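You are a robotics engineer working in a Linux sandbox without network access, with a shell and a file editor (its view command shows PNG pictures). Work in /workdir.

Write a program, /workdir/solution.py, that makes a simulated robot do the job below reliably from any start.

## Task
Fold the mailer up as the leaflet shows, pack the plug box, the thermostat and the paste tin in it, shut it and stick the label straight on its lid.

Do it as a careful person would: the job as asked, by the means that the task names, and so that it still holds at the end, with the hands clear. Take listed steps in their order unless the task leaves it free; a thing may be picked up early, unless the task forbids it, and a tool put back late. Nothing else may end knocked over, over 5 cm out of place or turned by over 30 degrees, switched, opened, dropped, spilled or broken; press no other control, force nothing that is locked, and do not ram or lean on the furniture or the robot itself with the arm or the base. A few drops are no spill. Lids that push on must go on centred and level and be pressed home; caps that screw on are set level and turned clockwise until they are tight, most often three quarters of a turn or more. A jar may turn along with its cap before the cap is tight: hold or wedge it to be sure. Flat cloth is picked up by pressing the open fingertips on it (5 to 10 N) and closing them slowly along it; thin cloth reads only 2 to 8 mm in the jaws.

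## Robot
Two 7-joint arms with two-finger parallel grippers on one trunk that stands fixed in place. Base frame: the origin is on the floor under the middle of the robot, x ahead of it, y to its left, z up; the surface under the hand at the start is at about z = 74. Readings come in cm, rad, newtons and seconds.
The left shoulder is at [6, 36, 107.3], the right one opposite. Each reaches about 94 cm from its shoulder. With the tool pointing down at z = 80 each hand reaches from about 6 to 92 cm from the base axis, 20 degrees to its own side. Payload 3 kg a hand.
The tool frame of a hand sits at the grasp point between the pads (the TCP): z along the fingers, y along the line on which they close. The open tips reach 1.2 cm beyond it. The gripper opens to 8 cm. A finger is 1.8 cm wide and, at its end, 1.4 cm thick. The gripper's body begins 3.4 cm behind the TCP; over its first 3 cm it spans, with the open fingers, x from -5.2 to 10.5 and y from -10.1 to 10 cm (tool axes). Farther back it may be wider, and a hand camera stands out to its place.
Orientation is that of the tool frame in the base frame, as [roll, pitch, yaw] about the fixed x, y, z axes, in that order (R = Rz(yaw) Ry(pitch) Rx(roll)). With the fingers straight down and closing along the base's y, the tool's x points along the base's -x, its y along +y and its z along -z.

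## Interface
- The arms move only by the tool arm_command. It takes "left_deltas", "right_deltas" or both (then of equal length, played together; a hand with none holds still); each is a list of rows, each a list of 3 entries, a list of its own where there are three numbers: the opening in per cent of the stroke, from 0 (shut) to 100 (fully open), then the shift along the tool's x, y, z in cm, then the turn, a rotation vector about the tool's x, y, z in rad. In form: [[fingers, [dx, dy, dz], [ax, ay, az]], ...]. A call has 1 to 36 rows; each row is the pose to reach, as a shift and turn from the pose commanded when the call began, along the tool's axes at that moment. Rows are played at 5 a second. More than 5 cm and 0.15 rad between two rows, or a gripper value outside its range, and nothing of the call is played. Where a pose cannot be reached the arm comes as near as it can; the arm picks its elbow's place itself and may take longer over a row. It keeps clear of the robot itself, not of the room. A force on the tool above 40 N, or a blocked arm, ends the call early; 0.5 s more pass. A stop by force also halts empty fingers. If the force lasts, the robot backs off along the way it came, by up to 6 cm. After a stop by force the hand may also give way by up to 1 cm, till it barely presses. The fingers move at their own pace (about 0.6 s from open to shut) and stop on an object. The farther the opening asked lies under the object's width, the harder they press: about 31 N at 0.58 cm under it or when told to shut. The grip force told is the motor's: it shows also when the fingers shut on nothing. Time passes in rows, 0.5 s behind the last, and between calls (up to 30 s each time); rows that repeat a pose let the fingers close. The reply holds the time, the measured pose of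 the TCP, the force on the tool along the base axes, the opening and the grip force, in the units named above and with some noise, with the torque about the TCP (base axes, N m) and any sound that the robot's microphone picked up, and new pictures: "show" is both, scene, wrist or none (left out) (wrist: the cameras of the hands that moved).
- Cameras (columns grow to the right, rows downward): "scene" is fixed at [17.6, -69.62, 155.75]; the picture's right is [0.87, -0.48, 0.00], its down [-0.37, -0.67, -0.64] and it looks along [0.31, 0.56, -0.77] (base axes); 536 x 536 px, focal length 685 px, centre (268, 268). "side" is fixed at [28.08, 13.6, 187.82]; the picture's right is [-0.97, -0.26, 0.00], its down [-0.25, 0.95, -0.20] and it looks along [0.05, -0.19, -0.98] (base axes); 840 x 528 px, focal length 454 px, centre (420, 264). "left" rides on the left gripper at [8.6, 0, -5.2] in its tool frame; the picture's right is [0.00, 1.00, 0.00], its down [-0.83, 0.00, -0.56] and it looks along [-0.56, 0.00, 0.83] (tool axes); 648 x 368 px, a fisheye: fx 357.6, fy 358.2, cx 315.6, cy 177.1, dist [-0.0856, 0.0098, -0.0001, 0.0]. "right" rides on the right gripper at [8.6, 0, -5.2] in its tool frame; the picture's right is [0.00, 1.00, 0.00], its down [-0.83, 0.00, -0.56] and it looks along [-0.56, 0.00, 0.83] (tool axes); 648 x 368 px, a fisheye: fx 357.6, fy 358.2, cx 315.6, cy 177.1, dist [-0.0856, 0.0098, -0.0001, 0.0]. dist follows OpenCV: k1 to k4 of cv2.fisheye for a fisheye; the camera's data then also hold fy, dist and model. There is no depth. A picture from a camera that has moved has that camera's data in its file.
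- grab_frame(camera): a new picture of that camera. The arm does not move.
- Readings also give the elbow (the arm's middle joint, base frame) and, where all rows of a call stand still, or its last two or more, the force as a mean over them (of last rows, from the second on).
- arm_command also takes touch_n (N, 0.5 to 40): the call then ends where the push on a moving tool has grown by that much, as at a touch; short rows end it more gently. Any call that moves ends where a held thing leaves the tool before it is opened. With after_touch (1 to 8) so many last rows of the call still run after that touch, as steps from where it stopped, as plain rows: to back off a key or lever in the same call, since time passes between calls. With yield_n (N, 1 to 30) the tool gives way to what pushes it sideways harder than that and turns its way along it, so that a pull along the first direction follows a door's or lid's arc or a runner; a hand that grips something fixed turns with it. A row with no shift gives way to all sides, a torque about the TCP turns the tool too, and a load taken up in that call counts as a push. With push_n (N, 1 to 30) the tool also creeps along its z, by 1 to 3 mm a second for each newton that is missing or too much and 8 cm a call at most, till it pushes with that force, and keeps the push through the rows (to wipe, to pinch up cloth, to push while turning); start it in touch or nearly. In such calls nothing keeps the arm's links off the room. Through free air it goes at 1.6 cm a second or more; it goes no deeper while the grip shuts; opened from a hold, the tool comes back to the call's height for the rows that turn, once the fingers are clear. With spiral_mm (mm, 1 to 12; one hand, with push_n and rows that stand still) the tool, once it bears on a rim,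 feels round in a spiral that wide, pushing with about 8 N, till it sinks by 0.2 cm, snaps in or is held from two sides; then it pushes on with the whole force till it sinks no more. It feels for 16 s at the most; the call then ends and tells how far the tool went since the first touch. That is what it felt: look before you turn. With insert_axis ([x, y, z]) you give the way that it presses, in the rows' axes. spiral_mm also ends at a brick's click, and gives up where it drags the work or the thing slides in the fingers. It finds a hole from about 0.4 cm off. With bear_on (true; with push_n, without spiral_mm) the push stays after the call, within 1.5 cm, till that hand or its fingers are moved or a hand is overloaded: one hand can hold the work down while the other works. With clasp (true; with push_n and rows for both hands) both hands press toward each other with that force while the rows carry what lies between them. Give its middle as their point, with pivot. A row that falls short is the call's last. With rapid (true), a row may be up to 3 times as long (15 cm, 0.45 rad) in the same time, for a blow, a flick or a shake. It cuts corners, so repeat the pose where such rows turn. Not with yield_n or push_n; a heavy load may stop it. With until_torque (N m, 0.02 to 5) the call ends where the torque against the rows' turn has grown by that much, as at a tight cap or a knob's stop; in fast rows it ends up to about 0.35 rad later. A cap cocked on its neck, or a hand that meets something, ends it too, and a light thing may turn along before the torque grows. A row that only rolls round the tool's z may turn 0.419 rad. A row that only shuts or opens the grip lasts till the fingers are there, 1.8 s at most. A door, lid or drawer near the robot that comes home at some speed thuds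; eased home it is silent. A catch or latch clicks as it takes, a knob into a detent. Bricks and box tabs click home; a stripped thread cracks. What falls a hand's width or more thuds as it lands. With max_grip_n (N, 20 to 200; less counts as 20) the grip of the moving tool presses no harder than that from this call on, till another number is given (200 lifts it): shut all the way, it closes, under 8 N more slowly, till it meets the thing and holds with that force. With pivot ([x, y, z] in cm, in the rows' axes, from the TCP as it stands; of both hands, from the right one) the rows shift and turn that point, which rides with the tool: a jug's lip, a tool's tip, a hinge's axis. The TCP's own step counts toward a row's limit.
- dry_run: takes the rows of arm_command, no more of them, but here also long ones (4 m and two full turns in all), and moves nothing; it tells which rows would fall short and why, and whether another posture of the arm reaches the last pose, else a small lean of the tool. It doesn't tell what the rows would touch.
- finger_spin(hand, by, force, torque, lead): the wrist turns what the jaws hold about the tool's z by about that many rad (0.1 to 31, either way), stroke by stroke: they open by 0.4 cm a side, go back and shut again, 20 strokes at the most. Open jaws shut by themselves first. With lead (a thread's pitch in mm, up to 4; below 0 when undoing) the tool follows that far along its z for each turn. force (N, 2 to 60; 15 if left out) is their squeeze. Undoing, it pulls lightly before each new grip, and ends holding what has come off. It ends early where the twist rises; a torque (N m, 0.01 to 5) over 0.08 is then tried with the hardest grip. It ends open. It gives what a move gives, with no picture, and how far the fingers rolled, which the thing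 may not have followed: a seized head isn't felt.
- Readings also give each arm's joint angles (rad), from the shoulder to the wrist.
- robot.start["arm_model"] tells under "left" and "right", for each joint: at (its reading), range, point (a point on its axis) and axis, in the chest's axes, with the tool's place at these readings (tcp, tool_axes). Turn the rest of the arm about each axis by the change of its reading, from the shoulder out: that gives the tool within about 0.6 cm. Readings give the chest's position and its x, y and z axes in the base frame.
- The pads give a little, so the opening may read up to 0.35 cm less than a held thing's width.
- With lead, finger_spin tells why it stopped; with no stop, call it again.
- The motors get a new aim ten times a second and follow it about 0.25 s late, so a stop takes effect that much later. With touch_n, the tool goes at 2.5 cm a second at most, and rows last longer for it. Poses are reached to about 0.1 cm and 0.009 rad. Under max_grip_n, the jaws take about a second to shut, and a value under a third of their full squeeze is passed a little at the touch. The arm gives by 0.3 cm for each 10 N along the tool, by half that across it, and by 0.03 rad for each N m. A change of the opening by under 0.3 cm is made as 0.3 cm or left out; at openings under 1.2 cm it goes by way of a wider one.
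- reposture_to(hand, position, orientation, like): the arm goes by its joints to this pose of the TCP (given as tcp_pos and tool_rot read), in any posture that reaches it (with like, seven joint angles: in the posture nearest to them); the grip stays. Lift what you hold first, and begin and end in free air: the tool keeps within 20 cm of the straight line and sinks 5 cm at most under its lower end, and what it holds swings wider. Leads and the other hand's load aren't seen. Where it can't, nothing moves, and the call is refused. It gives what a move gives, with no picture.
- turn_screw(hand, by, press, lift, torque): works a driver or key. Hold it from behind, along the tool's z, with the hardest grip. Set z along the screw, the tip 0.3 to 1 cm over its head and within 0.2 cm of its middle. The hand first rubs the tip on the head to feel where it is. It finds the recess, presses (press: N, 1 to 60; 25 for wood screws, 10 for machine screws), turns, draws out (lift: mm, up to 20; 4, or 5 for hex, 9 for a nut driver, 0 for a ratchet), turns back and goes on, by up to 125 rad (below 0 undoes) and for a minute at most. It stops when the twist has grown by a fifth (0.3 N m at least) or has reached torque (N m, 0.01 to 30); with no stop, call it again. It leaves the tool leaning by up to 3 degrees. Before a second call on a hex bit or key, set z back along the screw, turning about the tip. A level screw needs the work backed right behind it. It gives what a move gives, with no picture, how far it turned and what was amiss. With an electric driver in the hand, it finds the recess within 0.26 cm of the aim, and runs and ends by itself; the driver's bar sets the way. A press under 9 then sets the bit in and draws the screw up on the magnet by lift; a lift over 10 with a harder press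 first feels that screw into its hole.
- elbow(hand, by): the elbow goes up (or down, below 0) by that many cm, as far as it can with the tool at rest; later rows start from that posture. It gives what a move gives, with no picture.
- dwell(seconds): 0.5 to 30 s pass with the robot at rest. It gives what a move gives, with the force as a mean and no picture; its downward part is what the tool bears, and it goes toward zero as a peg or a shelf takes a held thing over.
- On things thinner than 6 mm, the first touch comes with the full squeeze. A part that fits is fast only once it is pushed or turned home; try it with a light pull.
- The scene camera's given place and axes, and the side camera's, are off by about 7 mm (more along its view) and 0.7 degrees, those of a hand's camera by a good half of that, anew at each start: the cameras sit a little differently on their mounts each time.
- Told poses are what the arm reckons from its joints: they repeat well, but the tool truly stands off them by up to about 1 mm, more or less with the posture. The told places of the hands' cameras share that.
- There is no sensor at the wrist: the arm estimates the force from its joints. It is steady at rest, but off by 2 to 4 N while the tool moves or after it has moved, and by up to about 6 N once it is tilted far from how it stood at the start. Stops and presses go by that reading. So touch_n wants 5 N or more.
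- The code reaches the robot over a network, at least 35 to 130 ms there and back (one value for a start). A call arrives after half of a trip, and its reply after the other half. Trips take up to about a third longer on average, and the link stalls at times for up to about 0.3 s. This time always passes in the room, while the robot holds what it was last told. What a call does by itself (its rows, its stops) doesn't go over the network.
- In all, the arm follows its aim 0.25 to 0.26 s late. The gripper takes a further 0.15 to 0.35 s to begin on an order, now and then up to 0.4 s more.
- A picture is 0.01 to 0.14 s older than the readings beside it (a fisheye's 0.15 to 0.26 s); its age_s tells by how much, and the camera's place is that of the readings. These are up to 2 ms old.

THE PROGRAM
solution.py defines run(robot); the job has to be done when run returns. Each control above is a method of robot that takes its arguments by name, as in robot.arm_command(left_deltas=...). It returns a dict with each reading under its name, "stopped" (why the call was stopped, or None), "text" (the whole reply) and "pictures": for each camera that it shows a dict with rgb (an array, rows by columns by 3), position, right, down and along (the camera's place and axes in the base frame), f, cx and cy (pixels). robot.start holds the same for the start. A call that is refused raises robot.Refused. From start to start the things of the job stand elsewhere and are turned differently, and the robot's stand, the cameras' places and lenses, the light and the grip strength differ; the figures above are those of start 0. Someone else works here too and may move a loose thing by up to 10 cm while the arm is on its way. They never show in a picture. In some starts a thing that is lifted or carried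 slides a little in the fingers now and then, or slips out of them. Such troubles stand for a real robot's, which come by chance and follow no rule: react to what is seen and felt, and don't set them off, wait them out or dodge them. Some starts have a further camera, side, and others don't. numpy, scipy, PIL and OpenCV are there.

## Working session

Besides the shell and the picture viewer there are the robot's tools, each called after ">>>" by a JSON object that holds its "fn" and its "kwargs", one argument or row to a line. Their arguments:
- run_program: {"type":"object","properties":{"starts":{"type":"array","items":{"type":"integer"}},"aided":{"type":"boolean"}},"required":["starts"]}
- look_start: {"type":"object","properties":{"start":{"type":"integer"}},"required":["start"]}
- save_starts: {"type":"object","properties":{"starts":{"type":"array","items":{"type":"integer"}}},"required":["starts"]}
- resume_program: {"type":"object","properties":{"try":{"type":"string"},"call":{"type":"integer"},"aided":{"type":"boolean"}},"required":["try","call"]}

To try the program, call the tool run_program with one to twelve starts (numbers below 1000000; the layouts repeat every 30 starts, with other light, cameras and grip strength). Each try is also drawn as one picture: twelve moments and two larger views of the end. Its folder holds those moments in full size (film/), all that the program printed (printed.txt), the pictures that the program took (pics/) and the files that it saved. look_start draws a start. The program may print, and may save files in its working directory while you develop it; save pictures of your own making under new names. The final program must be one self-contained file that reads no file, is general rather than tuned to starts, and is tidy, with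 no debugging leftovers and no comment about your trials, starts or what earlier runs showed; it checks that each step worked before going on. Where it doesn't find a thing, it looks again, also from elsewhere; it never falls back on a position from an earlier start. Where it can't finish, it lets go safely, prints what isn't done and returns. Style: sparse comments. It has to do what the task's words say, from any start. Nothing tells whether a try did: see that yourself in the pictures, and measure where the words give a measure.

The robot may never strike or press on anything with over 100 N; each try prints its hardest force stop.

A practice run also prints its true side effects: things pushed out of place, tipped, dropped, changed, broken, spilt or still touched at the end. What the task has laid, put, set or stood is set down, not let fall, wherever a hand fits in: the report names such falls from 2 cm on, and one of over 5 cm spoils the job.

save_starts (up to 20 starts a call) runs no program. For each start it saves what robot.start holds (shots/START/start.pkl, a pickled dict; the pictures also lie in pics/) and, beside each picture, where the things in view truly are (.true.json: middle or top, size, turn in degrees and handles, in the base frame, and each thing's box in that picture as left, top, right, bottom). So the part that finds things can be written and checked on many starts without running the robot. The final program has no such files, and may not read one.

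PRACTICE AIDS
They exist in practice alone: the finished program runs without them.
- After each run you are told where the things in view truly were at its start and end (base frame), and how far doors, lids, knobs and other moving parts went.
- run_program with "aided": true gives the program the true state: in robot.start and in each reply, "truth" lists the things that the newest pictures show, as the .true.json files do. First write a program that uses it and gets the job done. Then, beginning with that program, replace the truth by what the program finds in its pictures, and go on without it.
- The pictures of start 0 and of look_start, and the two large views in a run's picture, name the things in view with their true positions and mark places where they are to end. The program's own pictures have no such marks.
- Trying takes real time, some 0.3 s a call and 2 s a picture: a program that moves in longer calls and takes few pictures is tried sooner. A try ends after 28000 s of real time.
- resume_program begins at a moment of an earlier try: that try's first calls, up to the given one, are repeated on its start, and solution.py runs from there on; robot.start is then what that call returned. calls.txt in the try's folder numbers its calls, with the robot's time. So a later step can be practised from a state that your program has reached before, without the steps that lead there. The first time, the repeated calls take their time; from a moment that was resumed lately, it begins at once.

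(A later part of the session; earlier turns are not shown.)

```bash
cd /workdir && sed -n 330,660p src/d_job.py; cat dev/aid.py dev/p1.py
```

```text
    def pick(self, name, hand, height, lean=0):
        """Takes an item from the table and returns the tool's pose in the item's frame."""
        rig = self.rig
        for _ in range(4):
            item = self.find_item(name)
            if name != 'plug box':
                item = max((item @ turn(EZ, a) for a in (0, -30, 30, -60, 60, -90)), key=lambda T: min(1, self.item_gap(name, T)))
            G = item @ tool(vec(0, 0, height), vec(0, sin(lean), -cos(lean)), -EY)
            rig.travel(hand, [back_off(G, 11), G], 90, 100)
            self.view(hand)
            rig.go(hand, [back_off(G, 5)])
            try:
                rig.go(hand, [G], step=0.5, touch_n=12)
                rig.grip(hand, 0)
            except Stopped:
                pass
            if abs(rig.width(hand) - ITEMS[name][1]) < 0.3:
                return inv(item) @ G
            rig.grip(hand, 100)
            rig.go(hand, [back_off(G, 7)])
        raise Failed(f'could not take the {name}')

    def park(self, name, place):
        rig = self.rig
        grasp = self.pick(name, 'left', ITEMS[name][0])
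        P = place @ shift(0, 0, 0.1) @ grasp
        rig.go('left', [back_off(rig.aim['left'], 8), back_off(P, 8), back_off(P, 1)])
        rig.go('left', [P], step=0.3)
        rig.grip('left', 100)
        rig.go('left', [back_off(P, 8)])
        self.items[name] = place

    def take_front(self, hand, angle=72):
        """Hooks the front wall's edge with the near pad, raises it between the open fingers and pinches it."""
        rig, G = self.rig, pinch(hand, 6.5, 0)
        P = self.box @ front_at(angle) @ G

        def hooking(a, lap, gap=0):
            edge = apply(self.box @ front_at(a), (G[0, 3], -HALF_Y - WALL - gap, 0))
            opening = np.interp(a, (30, angle), (100, 50))
            return tool(edge, P[:3, 2], P[:3, 0], at=(0, opening / 25 * SIDE[hand], TIP - lap)), opening

        way = [hooking(0, 1.8, 1.2), hooking(0, 1.8, 0.15)]
        way += [hooking(a, np.interp(a, (10, 40), (1.2, 1.8))) for a in span(1, angle, 3)]
        rig.travel(hand, [back_off(way[0][0], 6)] + [T for T, _ in way], 88, 100)
        self.hold_down(OTHER[hand], self.box @ mirrored(presser(2, 3, 60), -SIDE[hand]), 25, 0)
        rig.go(hand, way[:1], step=1)
        rig.go(hand, way[1:10], step=0.2)
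        self.note('hooked')
        rig.go(hand, way[9:] + [(P, 8)], step=0.4)
        rig.grip(hand, 0)
        self.note('pinched')
        if not 0.12 < rig.width(hand) < 0.5:
            raise Failed('the front wall is not in the fingers')
        self.holder, self.grasp, self.folds['front'] = hand, G, angle

    def bend_front(self, angle):
        self.rig.go(self.holder, [self.front_pose(a) for a in span(self.folds['front'], angle, 4)])
        self.folds['front'] = angle

    def front_pose(self, angle, box=None):
        return (self.box if box is None else box) @ front_at(angle) @ self.grasp

    def placed(self, hand, way):
        """A way given for the mailer's right side, on this hand's side of it in the base frame."""
        return [(self.box @ mirrored(T, SIDE[hand]), opening) for T, opening in way]

    def set_front(self):
        """Bends the front wall right over and holds it there, so that it stays nearly upright afterwards."""
        rig, hand, other = self.rig, self.holder, OTHER[self.holder]
        x = abs(self.grasp[0, 3])

        def pushing(angle):
            point = apply(front_at(angle), (x, -HALF_Y - 5.3, 0))
            return tool(point, vec(-sin(10), 0, -cos(10)), EX, at=(0, 1.2, TIP)), 30

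        self.bend_front(90)
        self.hold_down(other, self.box @ mirrored(presser(8.6, 3.5, 60), SIDE[other]), 20, 0)
        rig.go(hand, self.placed(hand, [pushing(90)]), step=0.2)
        rig.go(hand, self.placed(hand, map(pushing, span(90, 147, 3))))
        self.note('over')
        rig.wait(8)
        rig.go(hand, self.placed(hand, map(pushing, span(147, 72, 6))))
        self.note('free')
        self.grasp, self.folds['front'] = pinch(hand), 84
        rig.go(hand, [(self.front_pose(84), 20)], step=0.3)
        rig.grip(hand, 0)
        rig.rest(other)

    def fold_front_ear(self, hand):
        rig, way = self.rig, []
        self.bend_front(90)
        for angle in span(-12, 143, 6):
            R = leaning(-10, np.interp(angle, (-12, 139), (20, 28)), np.interp(angle, (-12, 139), (-100, -90)))
            way.append((against(R, 'right front ear', (13.4, -10.3), {'front': 90, 'right front ear': angle}), 0))
        way = self.placed(hand, way)
        above = shift(0, 0, 7) @ way[0][0]
        rig.travel(hand, [above] + [T for T, _ in way], 92, 0)
        rig.go(hand, way, step=1)
        self.note('ear', [hand + ' front ear'])
        rig.wait(5)
        rig.go(hand, way[:-14:-1])
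        rig.go(hand, [shift(0, 0, 7) @ rig.aim[hand]])
        self.folds[hand + ' front ear'] = 81

    def scoop_up(self, hand, way, height, name):
        """Lifts the mailer's front, gets a finger under the edge at which the way begins, and goes along the way."""
        rig, way = self.rig, self.placed(hand, way)
        outside = shift(3 * SIDE[hand] * self.box[:3, 0]) @ way[0][0]
        rig.travel(hand, [shift(0, 0, 6) @ outside, outside] + [T for T, _ in way], 92, 100)
        down = rig.aim[self.holder]
        rig.go(self.holder, [shift(0, 0, height) @ self.front_pose(84)], step=1)
        self.note('tilted', [name])
        rig.go(hand, [outside], step=1.5)
        rig.go(hand, way[:1], step=0.6)
        rig.go(self.holder, [down], step=0.6)
        self.note('under', [name])
        rig.go(hand, way[:8], step=1)
        self.note('mid', [name])
        rig.go(hand, way[7:], step=1)
        self.note('up', [name])
        return way

    def fold_back_ear(self, hand):
        way = self.scoop_up(hand, map(ear_scoop, span(23, 140, 6)), 7, hand + ' back ear')
        self.rig.wait(5)
        self.rig.go(hand, way[:-14:-1])
        self.rig.go(hand, [shift(0, 0, 5) @ self.rig.aim[hand]])
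        self.folds[hand + ' back ear'] = 81

    def lift_side(self, hand):
        way = self.scoop_up(hand, [side_scoop(a) for a in span(9.5, 65, 5)], 4.5, hand + ' outer')
        self.rig.go(hand, way[:1:-1])
        self.rig.go(hand, [shift(2 * SIDE[hand] * self.box[:3, 0]) @ self.rig.aim[hand]])
        self.folds[hand + ' outer'] = 25

    def change_hands(self):
        rig, old, new = self.rig, self.holder, OTHER[self.holder]
        self.bend_front(82)
        rig.grip(old, 30)
        rig.go(old, [back_off(rig.aim[old], 5)])
        rig.rest(old)
        self.holder, self.grasp = new, pinch(new)
        P = self.front_pose(82)
        rig.travel(new, [back_off(P, 5), P], 92, 35)
        rig.go(new, [P], step=1)
        rig.grip(new, 0)

    def slide(self, box):
        way = [shift(0, 0, 0.5) @ B for B in [self.box] + between(self.box, box, 1.5, 3)] + [box]
        self.rig.go(self.holder, [self.front_pose(self.folds['front'], B) for B in way])
        self.box = box

    def let_go(self, hand, opening=30):
        self.rig.grip(hand, opening)
        self.rig.go(hand, [back_off(self.rig.aim[hand], 6)], step=1.5)

    def raise_back(self, hand):
        """Pulls the back wall up by its ear, which turns between the pads."""
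        rig = self.rig
        way = self.placed(hand, map(back_ear_pinch, span(0, 90, 3)))
        G = way[0][0]
        rig.travel(hand, [back_off(G, 5)] + [T for T, _ in way], 92, 35)
        rig.go(hand, [G], step=1)
        rig.grip(hand, 0, max_grip_n=22)
        rig.go(hand, way[:21])
        self.note('60', ['back', 'front'])
        level = [shift(0, 0, way[20][0][2, 3] - T[2, 3]) @ T for T, _ in way[20:]]
        rig.push(hand, level + level[-1:] * 8, 20, -EZ, bear_on=True)
        self.folds['back'] = 90
        self.note('up', ['back', 'front'])

    def pin_walls(self, hand):
        """Sinks astride the front wall: one finger keeps it upright, the palm's far end holds the back wall's ear down."""
        def astride(z):
            pad = vec(7.5, -HALF_Y - 0.25, z)
            return turn(EZ, -11, pad) @ turn(EX, -4, pad) @ tool(pad, -EZ, EX, at=(0, 1.2, 0)), 30

        self.rig.go(hand, self.placed(hand, [astride(6), astride(4.3)]), step=0.5)
        self.rig.bear(hand, 25)
        self.holder = None
        self.note('pinned', ['back', 'front'])

    def hold_box(self, hand, x=6.9, y=-5.7, pitch=0):
        """Bears on a finished side wall with the palm, the fingers astride the front wall or ahead of it."""
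        down = vec(0, -sin(pitch), -cos(pitch))
        way = self.placed(hand, [(tool(vec(x, y, z + 10 * sin(pitch)), down, EX), 30) for z in (9, 4.1)])
        self.rig.travel(hand, [T for T, _ in way], 90, 30)
        self.rig.go(hand, way, step=0.8)
        self.rig.bear(hand, 25)
        self.note('held', ['back', 'front'])

    def roll_side(self, hand):
        rig, N = self.rig, [hand + ' outer', hand + ' top', hand + ' inner', 'front', 'back']
        outward = SIDE[hand] * self.box[:3, 0]
        way = self.placed(hand, [side_scoop(a, -1) for a in span(9.5, 88, 5)])
        outside = shift(2.5 * outward) @ way[0][0]
        rig.travel(hand, [shift(0, 0, 8) @ outside, outside] + [T for T, _ in way], 96, 100)
        rig.go(hand, [outside] + way, step=1)
        self.note('88', N)
        rig.wait(3)
        rig.go(hand, [(shift(14 * outward + 3 * EZ) @ rig.aim[hand], 0)], step=2)
        self.sync('raised', N)
        way = self.placed(hand, curl(-1, -1, [
            (40, 3, 3, 40, 0, 3.4, 0), (70, 5, 5, 35, 0, 3.4, 0), (91, 20, 8, 32, 30, 3.4, 0), (91, 55, 10, 28, 80, 3.5, 0), (91, 85, 12, 24, 85, 3.8, 0),
            (91, 92, 25, 18, 72, 4.1, 0), (91, 95, 42, 10, 58, 4.3, 0), (91, 92, 62, 3, 40, 4.1, 0), (91, 85, 85, 0, 28, 4.0, 0)]))
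        rig.go(hand, [shift(3 * outward) @ way[0][0]])
        rig.go(hand, way, step=1)
        self.note('curled', N)
        self.latch_side(hand)

    def latch_side(self, hand):
        """Squeezes the double wall till its tabs stand over their slots, and presses them home with the palm."""
        rig, N = self.rig, [hand + ' outer', hand + ' top', hand + ' inner']

        def astride(x, z, opening):
            return self.placed(hand, [(tool(vec(x, -1, z), -EZ, -EY), opening)])

        rig.heard = ''
        for _ in range(5):
            rig.go(hand, astride(8.8, 3.5, 28), step=0.2)
            rig.grip(hand, 0, max_grip_n=200)
            self.note('shut', N)
            if rig.width(hand) < 1.15:
                break
        rig.go(hand, astride(8.95, 3.55, 20) * 3)
        rig.go(hand, astride(8.95, 2.7, 20) * 3, step=0.06)
        self.note('pressed', N)
        rig.go(hand, astride(8.95, 9, 35), step=1)
        if 'click' not in rig.heard:
            raise Failed(f'the {hand} wall did not click home')

    def pack(self, name, hand):
        rig = self.rig
        height, _, lean, x, y, drop = ITEMS[name]
        grasp = self.pick(name, hand, height, lean)
        P = self.box @ shift(x, y, CARD + drop) @ grasp
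        above = shift(0, 0, 7.5) @ P
        rig.go(hand, [shift(0, 0, 12) @ rig.aim[hand]])
        rig.wait(1); print('weight', rig.reply[hand + '_mean force'])
        rig.travel(hand, [shift(-5 * self.box[:3, 1] + 4 * EZ) @ above, above, P], 90)
        rig.go(hand, [above], step=2)
        rig.go(hand, [P], step=0.6)
        self.note('in', ['lid'])
        rig.grip(hand, 12.5 * (rig.width(hand) + 0.6))
        rig.wait(1); print('weight', rig.reply[hand + '_mean force'])
        rig.go(hand, [above, shift(-5 * self.box[:3, 1] + 4 * EZ) @ above], step=1.5)

    def unhand(self, hand):
        self.rig.relax(hand)
        self.rig.go(hand, [shift(0, 0, 4) @ self.rig.aim[hand]])
        self.rig.rest(hand)

    def fold_wing(self, hand):
        rig, N = self.rig, ['lid', hand + ' wing']
        roll = self.placed(hand, map(wing_pinch, span(0, 100, 6)))
        push = self.placed(hand, map(wing_push, span(100, 146, 4)))
        G = roll[0][0]
        rig.travel(hand, [back_off(G, 4)] + [T for T, _ in roll + push], 103, 45)
        rig.go(hand, [G], step=1)
        rig.grip(hand, 0, max_grip_n=20)
        self.note('pinched', N)
        rig.go(hand, roll)
        self.note('rolled', N)
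        rig.go(hand, push, step=0.5)
        self.note('over', N)
        rig.wait(5)
        rig.go(hand, push[::-1] + [shift(1.8 * SIDE[hand] * self.box[:3, 0]) @ push[0][0]], step=1)
        rig.go(hand, [back_off(rig.aim[hand], 5)])
        self.folds[hand + ' wing'] = 81
        self.note('free', N)

    def fold_tuck(self, hand):
        rig, N = self.rig, ['lid', 'tuck']
        bend = self.placed(hand, through(tuck_pinch, [(0, 0), (-24, 40)]))
        press = self.placed(hand, through(tuck_press, [(-8, 28), (-20, 65), (-30, 110), (-36, 141)]))
        G = bend[0][0]
        rig.travel(hand, [back_off(G, 5)] + [T for T, _ in bend + press], 104, 60)
        rig.go(hand, [G], step=1)
        rig.grip(hand, 0, max_grip_n=20)
        rig.go(hand, bend)
        self.note('bent', N)
        rig.wait(2)
        rig.grip(hand, 100)
        self.note('open', N)
        rig.go(hand, [shift(0, 0, 1.5) @ press[0][0]] + press[:6], step=0.5)
        self.note('65', N)
        rig.go(hand, press[5:], step=0.5)
        self.note('over', N)
        rig.wait(5)
        rig.go(hand, press[:8:-1] + [shift(-3 * self.box[:3, 1] + 3 * EZ) @ press[9][0]], step=0.7)
        rig.go(hand, [shift(0, 0, 7) @ rig.aim[hand]])
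        self.folds['tuck'], self.folds['lid'] = 80, -12
        self.note('free', N)

    def hold_rim(self, hand):
        """Bears on a side wall's outer edge with one fingertip, clear of the lid's way."""
        T = tool(vec(HALF_X + CARD / 2, -3, WALL + CARD), vec(-sin(25), 0, -cos(25)), EX, at=(-0.2, -4.7, TIP))
        way = self.placed(hand, [(shift(2, 0, 5) @ T, 100), (shift(0, 0, 0.5) @ T, 100), (shift(0, 0, -0.1) @ T, 100)])
        self.rig.travel(hand, [T for T, _ in way], 92, 100)
        self.rig.go(hand, way[:2], step=1)
        self.rig.go(hand, way[2:], step=0.1)
        self.rig.bear(hand, 20)
        self.note('rim', ['lid'])

    def shut_lid(self, hand):
        rig, N = self.rig, ['lid', 'tuck', 'left wing', 'right wing']
        lower = self.placed(hand, map(lid_back, span(self.folds['lid'] - 10, 42, 4)))
        enter = self.placed(hand, through(lid_front, [(44, 76), (51, 95), (59, 111), (69, 106)]))
        R = tool(vec(0, 0, 0), -EZ, EX)
        sink = self.placed(hand, [with_pad(R, EY, 0, vec(2.5, 1, z), 100) for z in (8.9, 7.0)])
        rig.travel(hand, [back_off(lower[0][0], 5)] + [T for T, _ in lower + enter + sink], 103, 100)
        rig.go(hand, lower, step=0.6)
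        self.note('42', N)
        rig.go(hand, enter[:6], step=0.3)
        self.note('51', N)
        rig.go(hand, enter[5:11], step=0.3)
        self.note('59', N)
        rig.go(hand, enter[10:], step=0.3)
        self.note('69', N)
        rig.go(hand, sink, step=0.2)
        self.note('down', N)
        rig.go(hand, self.placed(hand, [(shift(2.5, -3, 12) @ R, 100), (shift(2, -4, 12) @ R, 0)]), step=1)
        self.note('off', N)
        rig.go(hand, self.placed(hand, [(shift(2, -4, 8.2) @ R, 0)]), step=0.3)
        rig.push(hand, [rig.aim[hand]] * 25, 12, -EZ)
        self.note('pressed', N)
        rig.relax(hand)
        rig.wait(5)
        self.note('shut', N)


# ---------------------------------------------------------------- dev aids
np.set_printoptions(suppress=True, precision=2, linewidth=200)
NAMES = {'front': 'front wall', 'back': 'back wall', 'lid': 'lid', 'tuck': 'tuck flap'}
for _s in HANDS:
    NAMES.update({f'{_s} {a}': f'{_s} {b}' for a, b in (('front ear', 'front ear'), ('back ear', 'back ear'), ('wing', 'lid wing'), ('outer', 'outer wall'), ('top', 'wall top'), ('inner', 'inner wall'))})
SOUNDS = []; LAST = {}; QUIET = []
_play = Rig.play
def _heard(self, *a, **k):
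    try: return _play(self, *a, **k)
    finally: SOUNDS.extend(' <%s>' % x[:70] for x in self.reply['text'].splitlines() if re.search('sound|click|hear|thud', x))
Rig.play = _heard
KNOWN = {}; MOCK = False
def truth(rig, cams=('side',), need=()):
    T = {}
    for c in list(cams) + ['scene', 'left', 'right']:
        if c not in cams and 'mailer' in T and all('mailer ' + NAMES.get(n, '') in T or n in T for n in need): break
        for t in rig.robot.grab_frame(camera=c)['truth']: T.setdefault(t['name'], t)
    return T
def true_box(T):
    m = T['mailer']; yaw = m['yaw']; v = 0
    for n in ('front', 'back', 'left outer', 'right outer'):
        t = T.get('mailer ' + NAMES[n])
        if t: v += complex(*t['axis'][:2]) / complex(*PANELS[n][2][:2])
    if v: yaw = np.degrees(np.angle(v))
    return on_table(*m['centre'][:2], yaw)
def true_folds(T):
    return {n: T['mailer ' + k]['now'] for n, k in NAMES.items() if 'mailer ' + k in T}
def report(rig, tag, need=(), cams=('side',), box=None):
    T = truth(rig, cams, need); B = true_box(T); f = true_folds(T); KNOWN.update(f)
    ab = lambda n: ''.join(w[0] for w in n.split()).upper() if ' ' in n else n
    s = '%s: box %s %.1f z%.2f t%s |' % (tag, B[:2, 3], yaw_of(B), T['mailer']['centre'][2] - 74.15, T['mailer']['tilt'])
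    s += ' '.join('%s=%.0f' % (ab(n), a) for n, a in f.items() if abs(a - LAST.get(n, 0)) > 1.5 or n in need); LAST.update({n: a for n, a in f.items() if abs(a - LAST.get(n, 0)) > 1.5})
    s += ''.join(' z%s=%.1f' % (ab(n), T['mailer ' + NAMES[n]]['centre'][2] - 74.15) for n in need if 'mailer ' + NAMES[n] in T and tag == 'tilted')
    for h in HANDS:
        p = apply(inv(B), rig.pose(h)[:3, 3])
        if np.linalg.norm(p) < 33 and h not in QUIET: s += ' | %s %s F%s w%.2f' % (h[0], p, np.round(rig.force(h) @ B[:3, :3]).astype(int), rig.width(h))
    print(s + ''.join(SOUNDS)); SOUNDS.clear(); return B
def eye(at, target, down):
    a = unit(np.array(target, float) - at); return tool(np.array(at, float), a, np.cross(down, a)) @ inv(CAMERA)
class Aided(Job):
    def __init__(self, robot):
        global JOB
        JOB = self; Job.__init__(self, robot); self.rig.strained = {h for h in HANDS if np.linalg.norm(self.rig.force(h)) > 9}
        if not MOCK: __import__('pickle').dump({k: v for k, v in robot.start.items() if k != 'pictures'}, open('resume.pkl', 'wb'))
    def note(self, tag, need=('front',)): return report(self.rig, tag, need)
    def sync(self, tag='sync', need=()):
        self.box = report(self.rig, tag, need); self.folds.update(KNOWN)
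        h = getattr(self, 'holder', None)
        if h and not MOCK: self.grasp = inv(self.box @ front_at(self.folds['front'])) @ self.rig.pose(h)
        return self.box
def insist(f):
    for k in range(5):
        try: return f()
        except Stopped as e: print('insist', str(e)[:60])
def _find_things(self, wide, views):
    T = truth(self.rig, ('side',), list(ITEMS) + ['label'])
    self.label = shift(T['label']['centre']) @ turn(EZ, T['label']['yaw'])
    self.items = {n: on_table(*T[n]['centre'][:2], wrap(T[n]['yaw'], 180) - 90 if n == 'plug box' else -90) for n in ITEMS}
    print('edges', self.near, self.left, 'box', self.box[:2, 3], yaw_of(self.box))
Aided.find_things = _find_things
def _find_item(self, name):
    t = truth(self.rig, ('side',), [name])[name]
    return on_table(*t['centre'][:2], wrap(t['yaw'], 180) - 90 if name == 'plug box' else -90)
Aided.find_item = _find_item
def _regain(self, hand, need=('front',)):
    B = self.sync('resume', need); self.rig.opening[hand] = 0; self.holder = hand; self.grasp = inv(B @ front_at(self.folds['front'])) @ self.rig.pose(hand)
Aided.regain = _regain

def run(robot):
    J = Aided(robot); rig = J.rig
    J.survey()
    J.look('right', J.label[:3, 3], 180, 25, 28); rig.rest('right')
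    place = J.lay_out(); print('seen', J.box[:2, 3], yaw_of(J.box))
    J.take_front('right')
    J.unhand('left')
    J.slide(place); J.note('slid')
    if MOCK: robot.log += ' =%.0f,%.0f' % tuple(place[:2, 3])
```

>>> {"fn": "run_program", "kwargs": {
  "starts": [0,5,17,21],
  "aided": true
}}

```text
start 0: the program crashed; ended at 135 s after 74 calls; force stops 1, the hardest at 40 N; side effects: order box is still touched; order box lid is still touched; picture: runs/091_start0/film.png
truly, at the start (base frame, cm): mailer middle [50.2, -6.7, 74.1], turned 32.0 degrees; plug box middle [36.8, 36.4, 74.9], turned -70.0 degrees; mailer inside top [50.0, -6.3, 74.3], turned 32.0 degrees; thermostat middle [53.7, 36.0, 76.2], turned 71.0 degrees; paste tin middle [61.8, 37.8, 75.2], turned -117.0 degrees; label middle [39.9, -37.1, 81.5], turned -61.0 degrees; mailer front wall middle [55.2, -14.6, 74.1], turned to 0.0 degrees (shut 90.0, open 0.0); mailer right front ear middle [65.1, -8.3, 74.1], turned to -0.0 degrees (shut 90.0, open 0.0); mailer left front ear middle [45.1, -20.7, 74.1], turned to -0.0 degrees (shut 90.0, open 0.0); mailer right outer wall middle [60.9, 0.0, 74.1], turned to 0.0 degrees (shut 90.0, open 0.0); mailer right lid wing middle [49.3, 14.9, 74.1], turned to 0.0 degrees (shut 90.0, open 0.0); mailer left outer wall middle [39.5, -13.3, 74.1], turned to 0.0 degrees (shut 90.0, open 0.0); mailer right wall top middle [63.9, 1.9, 74.1], turned to 0.0 degrees (shut 90.0, open 0.0); mailer back wall middle [45.2, 1.3, 74.1], turned to -0.0 degrees (shut 90.0, open 0.0); mailer tuck flap middle [35.6, 16.7, 74.1], turned to -0.0 degrees (shut 90.0, open 0.0); mailer left wall top middle [36.5, -15.2, 74.1], turned to 0.0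 degrees (shut 90.0, open 0.0)
truly, at the end (base frame, cm): mailer middle [50.0, -6.5, 74.2], turned 31.0 degrees; plug box middle [37.0, 54.8, 74.9], turned 0.0 degrees; mailer inside top [49.8, -6.2, 74.3], turned 31.0 degrees; thermostat middle [53.9, 54.9, 76.2], turned 71.0 degrees; paste tin middle [61.9, 54.8, 75.2], turned -117.0 degrees; label middle [39.9, -37.1, 81.5], turned -61.0 degrees; mailer lid middle [40.5, 9.5, 74.2], turned to 0.0 degrees (shut 90.0, open 0.0); mailer front wall middle [54.8, -14.6, 74.2], turned to 0.1 degrees (shut 90.0, open 0.0); mailer right lid wing middle [49.6, 15.0, 74.2], turned to 0.2 degrees (shut 90.0, open 0.0); mailer back wall middle [45.2, 1.6, 74.2], turned to -0.0 degrees (shut 90.0, open 0.0); mailer tuck flap middle [36.0, 17.1, 74.2], turned to 0.1 degrees (shut 90.0, open 0.0); mailer left front ear middle [44.7, -20.5, 74.2], turned to 0.0 degrees (shut 90.0, open 0.0); mailer left outer wall middle [39.2, -12.9, 74.2], turned to 0.0 degrees (shut 90.0, open 0.0); mailer left lid wing middle [31.3, 4.2, 74.2], turned to 0.2 degrees (shut 90.0, open 0.0); mailer right back ear middle [55.4, 7.5, 74.2], turned to 0.1 degrees (shut 90.0, open 0.0); mailer right front ear middle [64.9, -8.5, 74.2], turned to 0.0 degrees (shut 90.0, open 0.0)
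truly, parts that move: mailer front wall turns from 90 (shut) to 0 (open) degrees: 0 at the start, 0 to 0.1 on the way, 0.1 at the end; mailer right front ear turns from 90 (shut) to 0 (open) degrees: -0 at the start, -0 to -0 on the way, 0 at the end; mailer left front ear turns from 90 (shut) to 0 (open) degrees: -0 at the start, -0 to -0 on the way, 0 at the end; mailer right outer wall turns from 90 (shut) to 0 (open) degrees: 0 at the start, 0 to 0 on the way, 0 at the end; mailer right lid wing turns from 90 (shut) to 0 (open) degrees: 0 at the start, 0 to 0.2 on the way, 0.2 at the end; mailer left outer wall turns from 90 (shut) to 0 (open) degrees: 0 at the start, 0 to 0 on the way, 0 at the end; mailer right wall top turns from 90 (shut) to 0 (open) degrees: 0 at the start, 0 to 0 on the way, 0 at the end; mailer back wall turns from 90 (shut) to 0 (open) degrees: -0 at the start, -0 to -0 on the way, -0 at the end
edges 29.899999999999963 59.800000000001475 box [50.05 -6.73] 31.727873705002064
Traceback (most recent call last):
  File "solution.py", line 1421, in run
    place = J.lay_out(); print('seen', J.box[:2, 3], yaw_of(J.box))
  File "solution.py", line 1000, in lay_out
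    self.drag(stop)
    ~~~~~~~~~^^^^^^
  File "solution.py", line 989, in drag
    rig.play({h: [(shift(0, 0, -0.1) @ T, 0) for T in ways[h][1:]] for h in HANDS})
    ~~~~~~~~^^^^^^^^^^^^^^^^^^^^^^^^^^^^^^^^^^^^^^^^^^^^^^^^^^^^^^^^^^^^^^^^^^^^^^^
  File "solution.py", line 1357, in _heard
    try: return _play(self, *a, **k)
                ~~~~~^^^^^^^^^^^^^^^
  File "solution.py", line 357, in play
    raise Stopped(self.reply['stopped'] or short)
<run_path>.Stopped: stopped in row 4 (left hand): the force on the tool passed its limit at 40 N (the readings are from after the stop); the commanded pose is now the measured one

start 5: the program crashed; ended at 126 s after 63 calls; force stops 1, the hardest at 40 N; side effects: order box is still touched; picture: runs/091_start5/film.png
truly, at the start (base frame, cm): mailer middle [62.8, 1.8, 74.1], turned -36.0 degrees; plug box middle [55.6, 39.1, 74.9], turned -107.0 degrees; mailer inside top [63.0, 2.1, 74.3], turned -36.0 degrees; thermostat middle [76.9, 44.9, 76.2], turned 88.0 degrees; paste tin middle [66.9, 41.3, 75.2], turned 62.0 degrees; label middle [63.1, -24.0, 81.5], turned -103.0 degrees; mailer left front ear middle [47.8, 1.2, 74.1], turned to -0.0 degrees (shut 90.0, open 0.0); mailer front wall middle [57.3, -5.8, 74.1], turned to 0.0 degrees (shut 90.0, open 0.0); mailer left outer wall middle [52.6, 9.2, 74.1], turned to 0.0 degrees (shut 90.0, open 0.0); mailer left wall top middle [49.7, 11.3, 74.1], turned to 0.0 degrees (shut 90.0, open 0.0); mailer right front ear middle [66.8, -12.6, 74.1], turned to -0.0 degrees (shut 90.0, open 0.0); mailer left inner wall middle [46.8, 13.3, 74.1], turned to 0.0 degrees (shut 90.0, open 0.0); label feeder middle [65.7, -24.5, 77.7], turned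 -103.0 degrees; mailer left lid wing middle [65.1, 23.2, 74.1], turned to 0.0 degrees (shut 90.0, open 0.0); mailer left back ear middle [58.7, 16.2, 74.1], turned to 0.0 degrees (shut 90.0, open 0.0); mailer right outer wall middle [73.0, -5.6, 74.1], turned to 0.0 degrees (shut 90.0, open 0.0)
truly, at the end (base frame, cm): mailer middle [60.3, 7.3, 74.1], turned -50.0 degrees; plug box middle [65.9, 59.9, 74.9], turned -180.0 degrees; mailer inside top [60.6, 7.6, 74.3], turned -50.0 degrees; thermostat middle [76.9, 44.9, 76.2], turned 88.0 degrees; paste tin middle [75.8, 60.0, 75.2], turned 62.0 degrees; label middle [63.1, -24.0, 81.5], turned -103.0 degrees; mailer left lid wing middle [68.0, 27.4, 74.2], turned to -0.0 degrees (shut 90.0, open 0.0); mailer left back ear middle [60.0, 22.3, 74.2], turned to 0.1 degrees (shut 90.0, open 0.0); mailer right outer wall middle [68.3, -2.4, 74.1], turned to 0.0 degrees (shut 90.0, open 0.0); mailer right front ear middle [60.6, -7.6, 74.2], turned to 0.1 degrees (shut 90.0, open 0.0); mailer front wall middle [53.1, 1.4, 74.2], turned to 0.1 degrees (shut 90.0, open 0.0); mailer right wall top middle [70.6, -5.1, 74.2], turned to 0.1 degrees (shut 90.0, open 0.0); mailer lid middle [74.7, 19.2, 74.1], turned to -0.0 degrees (shut 90.0, open 0.0); mailer back wall middle [67.6, 13.3, 74.1], turned to -0.0 degrees (shut 90.0, open 0.0); mailer right inner wall middle [72.9, -7.9, 74.2], turned to 0.0 degrees (shut 90.0, open 0.0); mailer right back ear middle [74.9, 4.2, 74.2], turned to 0.1 degrees (shut 90.0, open 0.0)
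truly, parts that move: mailer left front ear turns from 90 (shut) to 0 (open) degrees: -0 at the start, -0 to -0 on the way, -0 at the end; mailer front wall turns from 90 (shut) to 0 (open) degrees: 0 at the start, 0 to 0.1 on the way, 0.1 at the end; mailer left outer wall turns from 90 (shut) to 0 (open) degrees: 0 at the start, 0 to 0 on the way, 0 at the end; mailer left wall top turns from 90 (shut) to 0 (open) degrees: 0 at the start, 0 to 0 on the way, 0 at the end; mailer right front ear turns from 90 (shut) to 0 (open) degrees: -0 at the start, -0 to 0.1 on the way, 0.1 at the end; mailer left inner wall turns from 90 (shut) to 0 (open) degrees: 0 at the start, 0 to 0 on the way, 0 at the end; mailer left lid wing turns from 90 (shut) to 0 (open) degrees: 0 at the start, 0 to 0 on the way, -0 at the end; mailer left back ear turns from 90 (shut) to 0 (open) degrees: 0 at the start, 0 to 0.1 on the way, 0.1 at the end
edges 44.899999999999906 64.80000000000155 box [62.7   1.69] -36.02027631226158
Traceback (most recent call last):
  File "solution.py", line 1421, in run
    place = J.lay_out(); print('seen', J.box[:2, 3], yaw_of(J.box))
  File "solution.py", line 1000, in lay_out
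    self.drag(stop)
    ~~~~~~~~~^^^^^^
  File "solution.py", line 989, in drag
    rig.play({h: [(shift(0, 0, -0.1) @ T, 0) for T in ways[h][1:]] for h in HANDS})
    ~~~~~~~~^^^^^^^^^^^^^^^^^^^^^^^^^^^^^^^^^^^^^^^^^^^^^^^^^^^^^^^^^^^^^^^^^^^^^^^
  File "solution.py", line 1357, in _heard
    try: return _play(self, *a, **k)
                ~~~~~^^^^^^^^^^^^^^^
  File "solution.py", line 357, in play
    raise Stopped(self.reply['stopped'] or short)
<run_path>.Stopped: stopped in row 10 (right hand): the force on the tool passed its limit at 40 N (the readings are from after the stop); the commanded pose is now the measured one

start 17: the program crashed; ended at 237 s after 128 calls; force stops 1, the hardest at 40 N; side effects: order box is still touched; order box front is still touched; picture: runs/091_start17/film.png
truly, at the start (base frame, cm): mailer middle [65.0, 17.1, 74.1], turned 114.0 degrees; plug box middle [40.6, 37.4, 74.9], turned 97.0 degrees; mailer inside top [64.6, 16.9, 74.3], turned 114.0 degrees; thermostat middle [53.7, 47.5, 76.2], turned -62.0 degrees; paste tin middle [72.3, 50.7, 75.2], turned 118.0 degrees; label middle [53.8, -18.9, 81.5], turned -99.0 degrees; mailer right inner wall middle [56.8, 35.1, 74.1], turned to 0.0 degrees (shut 90.0, open 0.0); mailer right wall top middle [58.3, 31.8, 74.1], turned to 0.0 degrees (shut 90.0, open 0.0); mailer right outer wall middle [59.8, 28.6, 74.1], turned to 0.0 degrees (shut 90.0, open 0.0); mailer right back ear middle [51.7, 24.0, 74.1], turned to 0.0 degrees (shut 90.0, open 0.0); mailer left back ear middle [61.4, 2.6, 74.1], turned to 0.0 degrees (shut 90.0, open 0.0); mailer left lid wing middle [52.3, -0.3, 74.1], turned to 0.0 degrees (shut 90.0, open 0.0); label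 feeder middle [56.4, -19.3, 77.7], turned -99.0 degrees; mailer right lid wing middle [43.6, 19.0, 74.1], turned to 0.0 degrees (shut 90.0, open 0.0); mailer right front ear middle [68.6, 31.6, 74.1], turned to -0.0 degrees (shut 90.0, open 0.0); mailer left outer wall middle [70.2, 5.6, 74.1], turned to 0.0 degrees (shut 90.0, open 0.0)
truly, at the end (base frame, cm): mailer middle [44.6, 28.7, 74.4], turned -94.0 degrees; plug box middle [61.9, 64.7, 74.9], turned -180.0 degrees; mailer inside top [45.0, 28.7, 74.6], turned -94.0 degrees; thermostat middle [71.9, 64.8, 76.2], turned -62.0 degrees; paste tin middle [72.3, 50.7, 75.2], turned 118.0 degrees; label middle [53.8, -18.9, 81.5], turned -99.0 degrees; mailer right front ear middle [34.6, 17.7, 75.8], turned to 0.2 degrees (shut 90.0, open 0.0); mailer front wall middle [35.5, 29.5, 75.8], turned to 17.7 degrees (shut 90.0, open 0.0); mailer back wall middle [54.0, 28.0, 74.2], turned to 2.6 degrees (shut 90.0, open 0.0); mailer right outer wall middle [43.6, 16.2, 74.4], turned to 0.2 degrees (shut 90.0, open 0.0); mailer left outer wall middle [45.6, 41.3, 74.4], turned to 0.3 degrees (shut 90.0, open 0.0); mailer left back ear middle [54.7, 39.7, 74.2], turned to 0.3 degrees (shut 90.0, open 0.0); mailer right wall top middle [43.3, 12.6, 74.5], turned to 0.2 degrees (shut 90.0, open 0.0); mailer right back ear middle [52.9, 16.3, 74.2], turned to 0.3 degrees (shut 90.0, open 0.0); mailer left wall top middle [45.9, 44.9, 74.5], turned to 0.2 degrees (shut 90.0, open 0.0); mailer left front ear middle [36.5, 41.2, 75.8], turned to 0.3 degrees (shut 90.0, open 0.0)
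truly, parts that move: mailer right inner wall turns from 90 (shut) to 0 (open) degrees: 0 at the start, 0 to 0.1 on the way, 0.1 at the end; mailer right wall top turns from 90 (shut) to 0 (open) degrees: 0 at the start, 0 to 0.2 on the way, 0.2 at the end; mailer right outer wall turns from 90 (shut) to 0 (open) degrees: 0 at the start, 0 to 0.2 on the way, 0.2 at the end; mailer right back ear turns from 90 (shut) to 0 (open) degrees: 0 at the start, 0 to 0.3 on the way, 0.3 at the end; mailer left back ear turns from 90 (shut) to 0 (open) degrees: 0 at the start, 0 to 0.3 on the way, 0.3 at the end; mailer left lid wing turns from 90 (shut) to 0 (open) degrees: 0 at the start, 0 to 0.4 on the way, 0.4 at the end; mailer right lid wing turns from 90 (shut) to 0 (open) degrees: 0 at the start, 0 to 0.4 on the way, 0.1 at the end; mailer right front ear turns from 90 (shut) to 0 (open) degrees: -0 at the start, -0 to 0.2 on the way, 0.2 at the end
edges 34.89999999999995 69.80000000000162 box [65.01 17.07] 114.77605973077345
leg: box [58.5 29.1] 116.1 z0.05 t0 | | l [15.79 -2.21 23.12] F[2 0 1] w0.00 | r [-15.18  12.87  23.09] F[-1  0 -1] w0.00
leg: box [55.4 32.7] 147.3 z0.05 t0 |front=0 | l [12.51 -4.87 23.12] F[ 1 -1  1] w0.00 | r [-11.94  18.82  23.13] F[ 1 -1 -1] w0.00
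leg: box [52.9 34. ] 174.2 z0.05 t0 |front=0 | l [ 7.34 -8.59 23.08] F[0 0 1] w0.00 | r [-5.11 22.91 23.07] F[ 0 -1 -1] w0.00
leg: box [50.  33.8] -153.2 z0.05 t0 |front=0 | l [  0.31 -10.2   23.05] F[1 0 1] w0.00 | r [ 4.27 23.1  23.07] F[-2  0  0] w0.00
last: box [43.9 28.3] -98.0 z0.05 t0 | | l [-16.06  -0.72  23.12] F[1 0 0] w0.00 | r [12.67 16.17 23.13] F[ 0  1 -1] w0.00
seen [43.89 28.21] -97.71215966893877
hooked: box [44.1 28.3] -97.5 z-0.05 t0 |front=16 | l [-1.7   2.63  1.74] F[ 0 -4 24] w0.00 | r [ 6.59 -8.7   3.34] F[ 2 -5 -6] w7.99
Traceback (most recent call last):
  File "solution.py", line 1422, in run
    J.take_front('right')
    ~~~~~~~~~~~~^^^^^^^^^
  File "solution.py", line 1066, in take_front
    rig.go(hand, way[9:] + [(P, 8)], step=0.4)
    ~~~~~~^^^^^^^^^^^^^^^^^^^^^^^^^^^^^^^^^^^^
  File "solution.py", line 370, in go
    self.play({hand: self.rows(hand, way, step, angle)}, **options)
    ~~~~~~~~~^^^^^^^^^^^^^^^^^^^^^^^^^^^^^^^^^^^^^^^^^^^^^^^^^^^^^^
  File "solution.py", line 1357, in _heard
    try: return _play(self, *a, **k)
                ~~~~~^^^^^^^^^^^^^^^
  File "solution.py", line 357, in play
    raise Stopped(self.reply['stopped'] or short)
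<run_path>.Stopped: stopped in row 7 (left hand): the force on the tool passed its limit at 40 N (the readings are from after the stop); the commanded pose is now the measured one

start 21: the program crashed; ended at 140 s after 74 calls; force stops 1, the hardest at 40 N; side effects: order box left back ear is still touched; order box right side is still touched; picture: runs/091_start21/film.png
truly, at the start (base frame, cm): mailer middle [42.2, -8.9, 74.1], turned -74.0 degrees; plug box middle [39.6, 30.6, 74.9], turned 45.0 degrees; mailer inside top [42.6, -8.8, 74.3], turned -74.0 degrees; thermostat middle [68.6, 15.9, 76.2], turned -149.0 degrees; paste tin middle [55.8, 20.4, 75.2], turned -75.0 degrees; label middle [62.8, -27.5, 81.5], turned -120.0 degrees; label feeder middle [65.1, -28.8, 77.7], turned -120.0 degrees; mailer right back ear middle [54.4, -17.6, 74.1], turned to 0.0 degrees (shut 90.0, open 0.0); mailer right lid wing middle [63.1, -13.8, 74.1], turned to 0.0 degrees (shut 90.0, open 0.0); mailer right inner wall middle [47.7, -27.8, 74.1], turned to 0.0 degrees (shut 90.0, open 0.0); mailer right wall top middle [46.7, -24.4, 74.1], turned to 0.0 degrees (shut 90.0, open 0.0); mailer right outer wall middle [45.7, -21.0, 74.1], turned to 0.0 degrees (shut 90.0, open 0.0); mailer back wall middle [51.2, -6.2, 74.1], turned to -0.0 degrees (shut 90.0, open 0.0); mailer lid middle [60.1, -3.6, 74.1], turned to -0.0 degrees (shut 90.0, open 0.0); mailer left lid wing middle [57.2, 6.6, 74.1], turned to 0.0 degrees (shut 90.0, open 0.0); mailer right front ear middle [36.6, -22.8, 74.1], turned to -0.0 degrees (shut 90.0, open 0.0)
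truly, at the end (base frame, cm): mailer middle [41.4, -3.5, 74.1], turned -79.0 degrees; plug box middle [52.9, 50.0, 74.9], turned 0.0 degrees; mailer inside top [41.8, -3.4, 74.3], turned -79.0 degrees; thermostat middle [69.8, 50.0, 76.2], turned -146.0 degrees; paste tin middle [62.8, 49.9, 75.2], turned -76.0 degrees; label middle [62.8, -27.5, 81.5], turned -120.0 degrees; mailer right outer wall middle [43.8, -15.9, 74.1], turned to 0.0 degrees (shut 90.0, open 0.0); mailer left back ear middle [48.2, 9.8, 74.2], turned to -0.0 degrees (shut 90.0, open 0.0); mailer left outer wall middle [38.9, 8.9, 74.2], turned to -0.0 degrees (shut 90.0, open 0.0); mailer right wall top middle [44.5, -19.4, 74.2], turned to 0.1 degrees (shut 90.0, open 0.0); mailer right back ear middle [52.8, -13.2, 74.2], turned to 0.1 degrees (shut 90.0, open 0.0); mailer left wall top middle [38.2, 12.4, 74.2], turned to 0.5 degrees (shut 90.0, open 0.0); mailer left inner wall middle [37.5, 15.8, 74.2], turned to -0.0 degrees (shut 90.0, open 0.0); mailer right inner wall middle [45.2, -22.8, 74.2], turned to -0.0 degrees (shut 90.0, open 0.0); mailer right front ear middle [34.6, -16.8, 74.2], turned to 0.1 degrees (shut 90.0, open 0.0); mailer back wall middle [50.6, -1.7, 74.1], turned to 0.0 degrees (shut 90.0, open 0.0)
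truly, parts that move: mailer right back ear turns from 90 (shut) to 0 (open) degrees: 0 at the start, 0 to 0.1 on the way, 0.1 at the end; mailer right lid wing turns from 90 (shut) to 0 (open) degrees: 0 at the start, 0 to 0 on the way, 0 at the end; mailer right inner wall turns from 90 (shut) to 0 (open) degrees: 0 at the start, 0 to 0 on the way, -0 at the end; mailer right wall top turns from 90 (shut) to 0 (open) degrees: 0 at the start, 0 to 0.1 on the way, 0.1 at the end; mailer right outer wall turns from 90 (shut) to 0 (open) degrees: 0 at the start, 0 to 0 on the way, 0 at the end; mailer back wall turns from 90 (shut) to 0 (open) degrees: -0 at the start, -0 to -0 on the way, 0 at the end; mailer lid turns from 90 (shut) to 0 (open) degrees: -0 at the start, -0 to -0 on the way, -0 at the end; mailer left lid wing turns from 90 (shut) to 0 (open) degrees: 0 at the start, 0 to 0 on the way, 0 at the end
edges 29.899999999999963 55.00000000000141 box [42.05 -8.87] -73.65284755023461
Traceback (most recent call last):
  File "solution.py", line 1421, in run
    place = J.lay_out(); print('seen', J.box[:2, 3], yaw_of(J.box))
  File "solution.py", line 1003, in lay_out
    self.drag(stops[-1])
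    ~~~~~~~~~^^^^^^^^^^^
  File "solution.py", line 989, in drag
    rig.play({h: [(shift(0, 0, -0.1) @ T, 0) for T in ways[h][1:]] for h in HANDS})
    ~~~~~~~~^^^^^^^^^^^^^^^^^^^^^^^^^^^^^^^^^^^^^^^^^^^^^^^^^^^^^^^^^^^^^^^^^^^^^^^
  File "solution.py", line 1357, in _heard
    try: return _play(self, *a, **k)
                ~~~~~^^^^^^^^^^^^^^^
  File "solution.py", line 357, in play
    raise Stopped(self.reply['stopped'] or short)
<run_path>.Stopped: stopped in row 7 (right hand): the force on the tool passed its limit at 40 N (the readings are from after the stop); the commanded pose is now the measured one
```

```bash
cd /workdir/runs && ls 091_start0; tail -8 091_start0/calls.txt | cut -c1-400; echo; tail -5 091_start5/calls.txt | cut -c1-400; echo; tail -12 091_start17/calls.txt | cut -c1-300; cat ../dev/s3.py ../dev/s4.py
```

```text
calls.txt
film
film.png
pics
printed.txt
resume.pkl
solution.py
67 116.3 s arm_command
68 119.1 s arm_command
69 123.6 s arm_command
70 125.2 s arm_command
71 129.8 s arm_command
72 131.6 s arm_command
73 133.6 s arm_command
74 134.8 s arm_command

59 117.2 s arm_command
60 119.4 s arm_command
61 121.4 s arm_command
62 123.4 s arm_command
63 126.0 s arm_command

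117 209.9 s grab_frame
118 210.1 s grab_frame
119 214.3 s arm_command
120 219.1 s arm_command
121 220.9 s arm_command
122 222.2 s arm_command
123 224.8 s arm_command
124 227.4 s arm_command
125 229.2 s arm_command
126 234.6 s arm_command
127 234.7 s grab_frame
128 236.6 s arm_command
exec(open('/workdir/dev/chk.py').read())
def state(tip, wall):
    B = turn(-EX, tip, PANELS['back'][1]); return B, {'front': wall - tip, 'back': tip}, B @ front_at(wall - tip) @ pinch(6.5, 1)
W = lambda t: np.interp(t, (0, 70, 100, 138), (85, 95, 103, 130))
for x, y, lean in ((-12, 21, 0), (-12, 21, 10), (-12, 21, 20), (-12, 18, 20)):
    P = presser(x, y, 90, lean) if lean else tool(vec(x, y, CARD), -EZ, EY, at=(0, 0, TIP))
    for t in (110, 120, 130, 138):
        B, f, G = state(t, W(t)); fc, bc = clear(P, 0, f, B); bc = {k: v for k, v in bc.items()}
        k = min(bc, key=bc.get); print(x, y, lean, t, k, round(bc[k], 1), 'hands', round(hands(P, 0, G, 3), 1))
    out = []
    for yaw in (-90, -105, -120):
        for yy in (0, 10, 20):
            best = 0
            for xx in range(40, 62, 2):
                C = on_table(xx, yy, yaw); a = reach('left', [C @ P]); b = reach('right', [C @ state(t, W(t))[2] for t in range(0, 139, 23)])
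                if a is not None and b is not None: best = (xx, round(min(gap(a[0], q) for q in b[::3])))
            out.append((yaw, yy, best))
    print(out)
exec(open('/workdir/dev/srch.py').read())
H = (front_at(90) @ pinch(-7.3, -1), 3)
V = [{'front': 90, 'right front ear': 80, 'back': 65, 'lid': 5, 'right wing': 47}]
pts = [(13.4, 9.4)]; A = (18, 50, 90, 138)
Rs, out = search2('right back ear', pts, A, V, (range(-75, 1, 15), (25, 32, 39, 46), range(-195, -59, 15)), H); best(Rs, out, pts, A, 7, 2)
```

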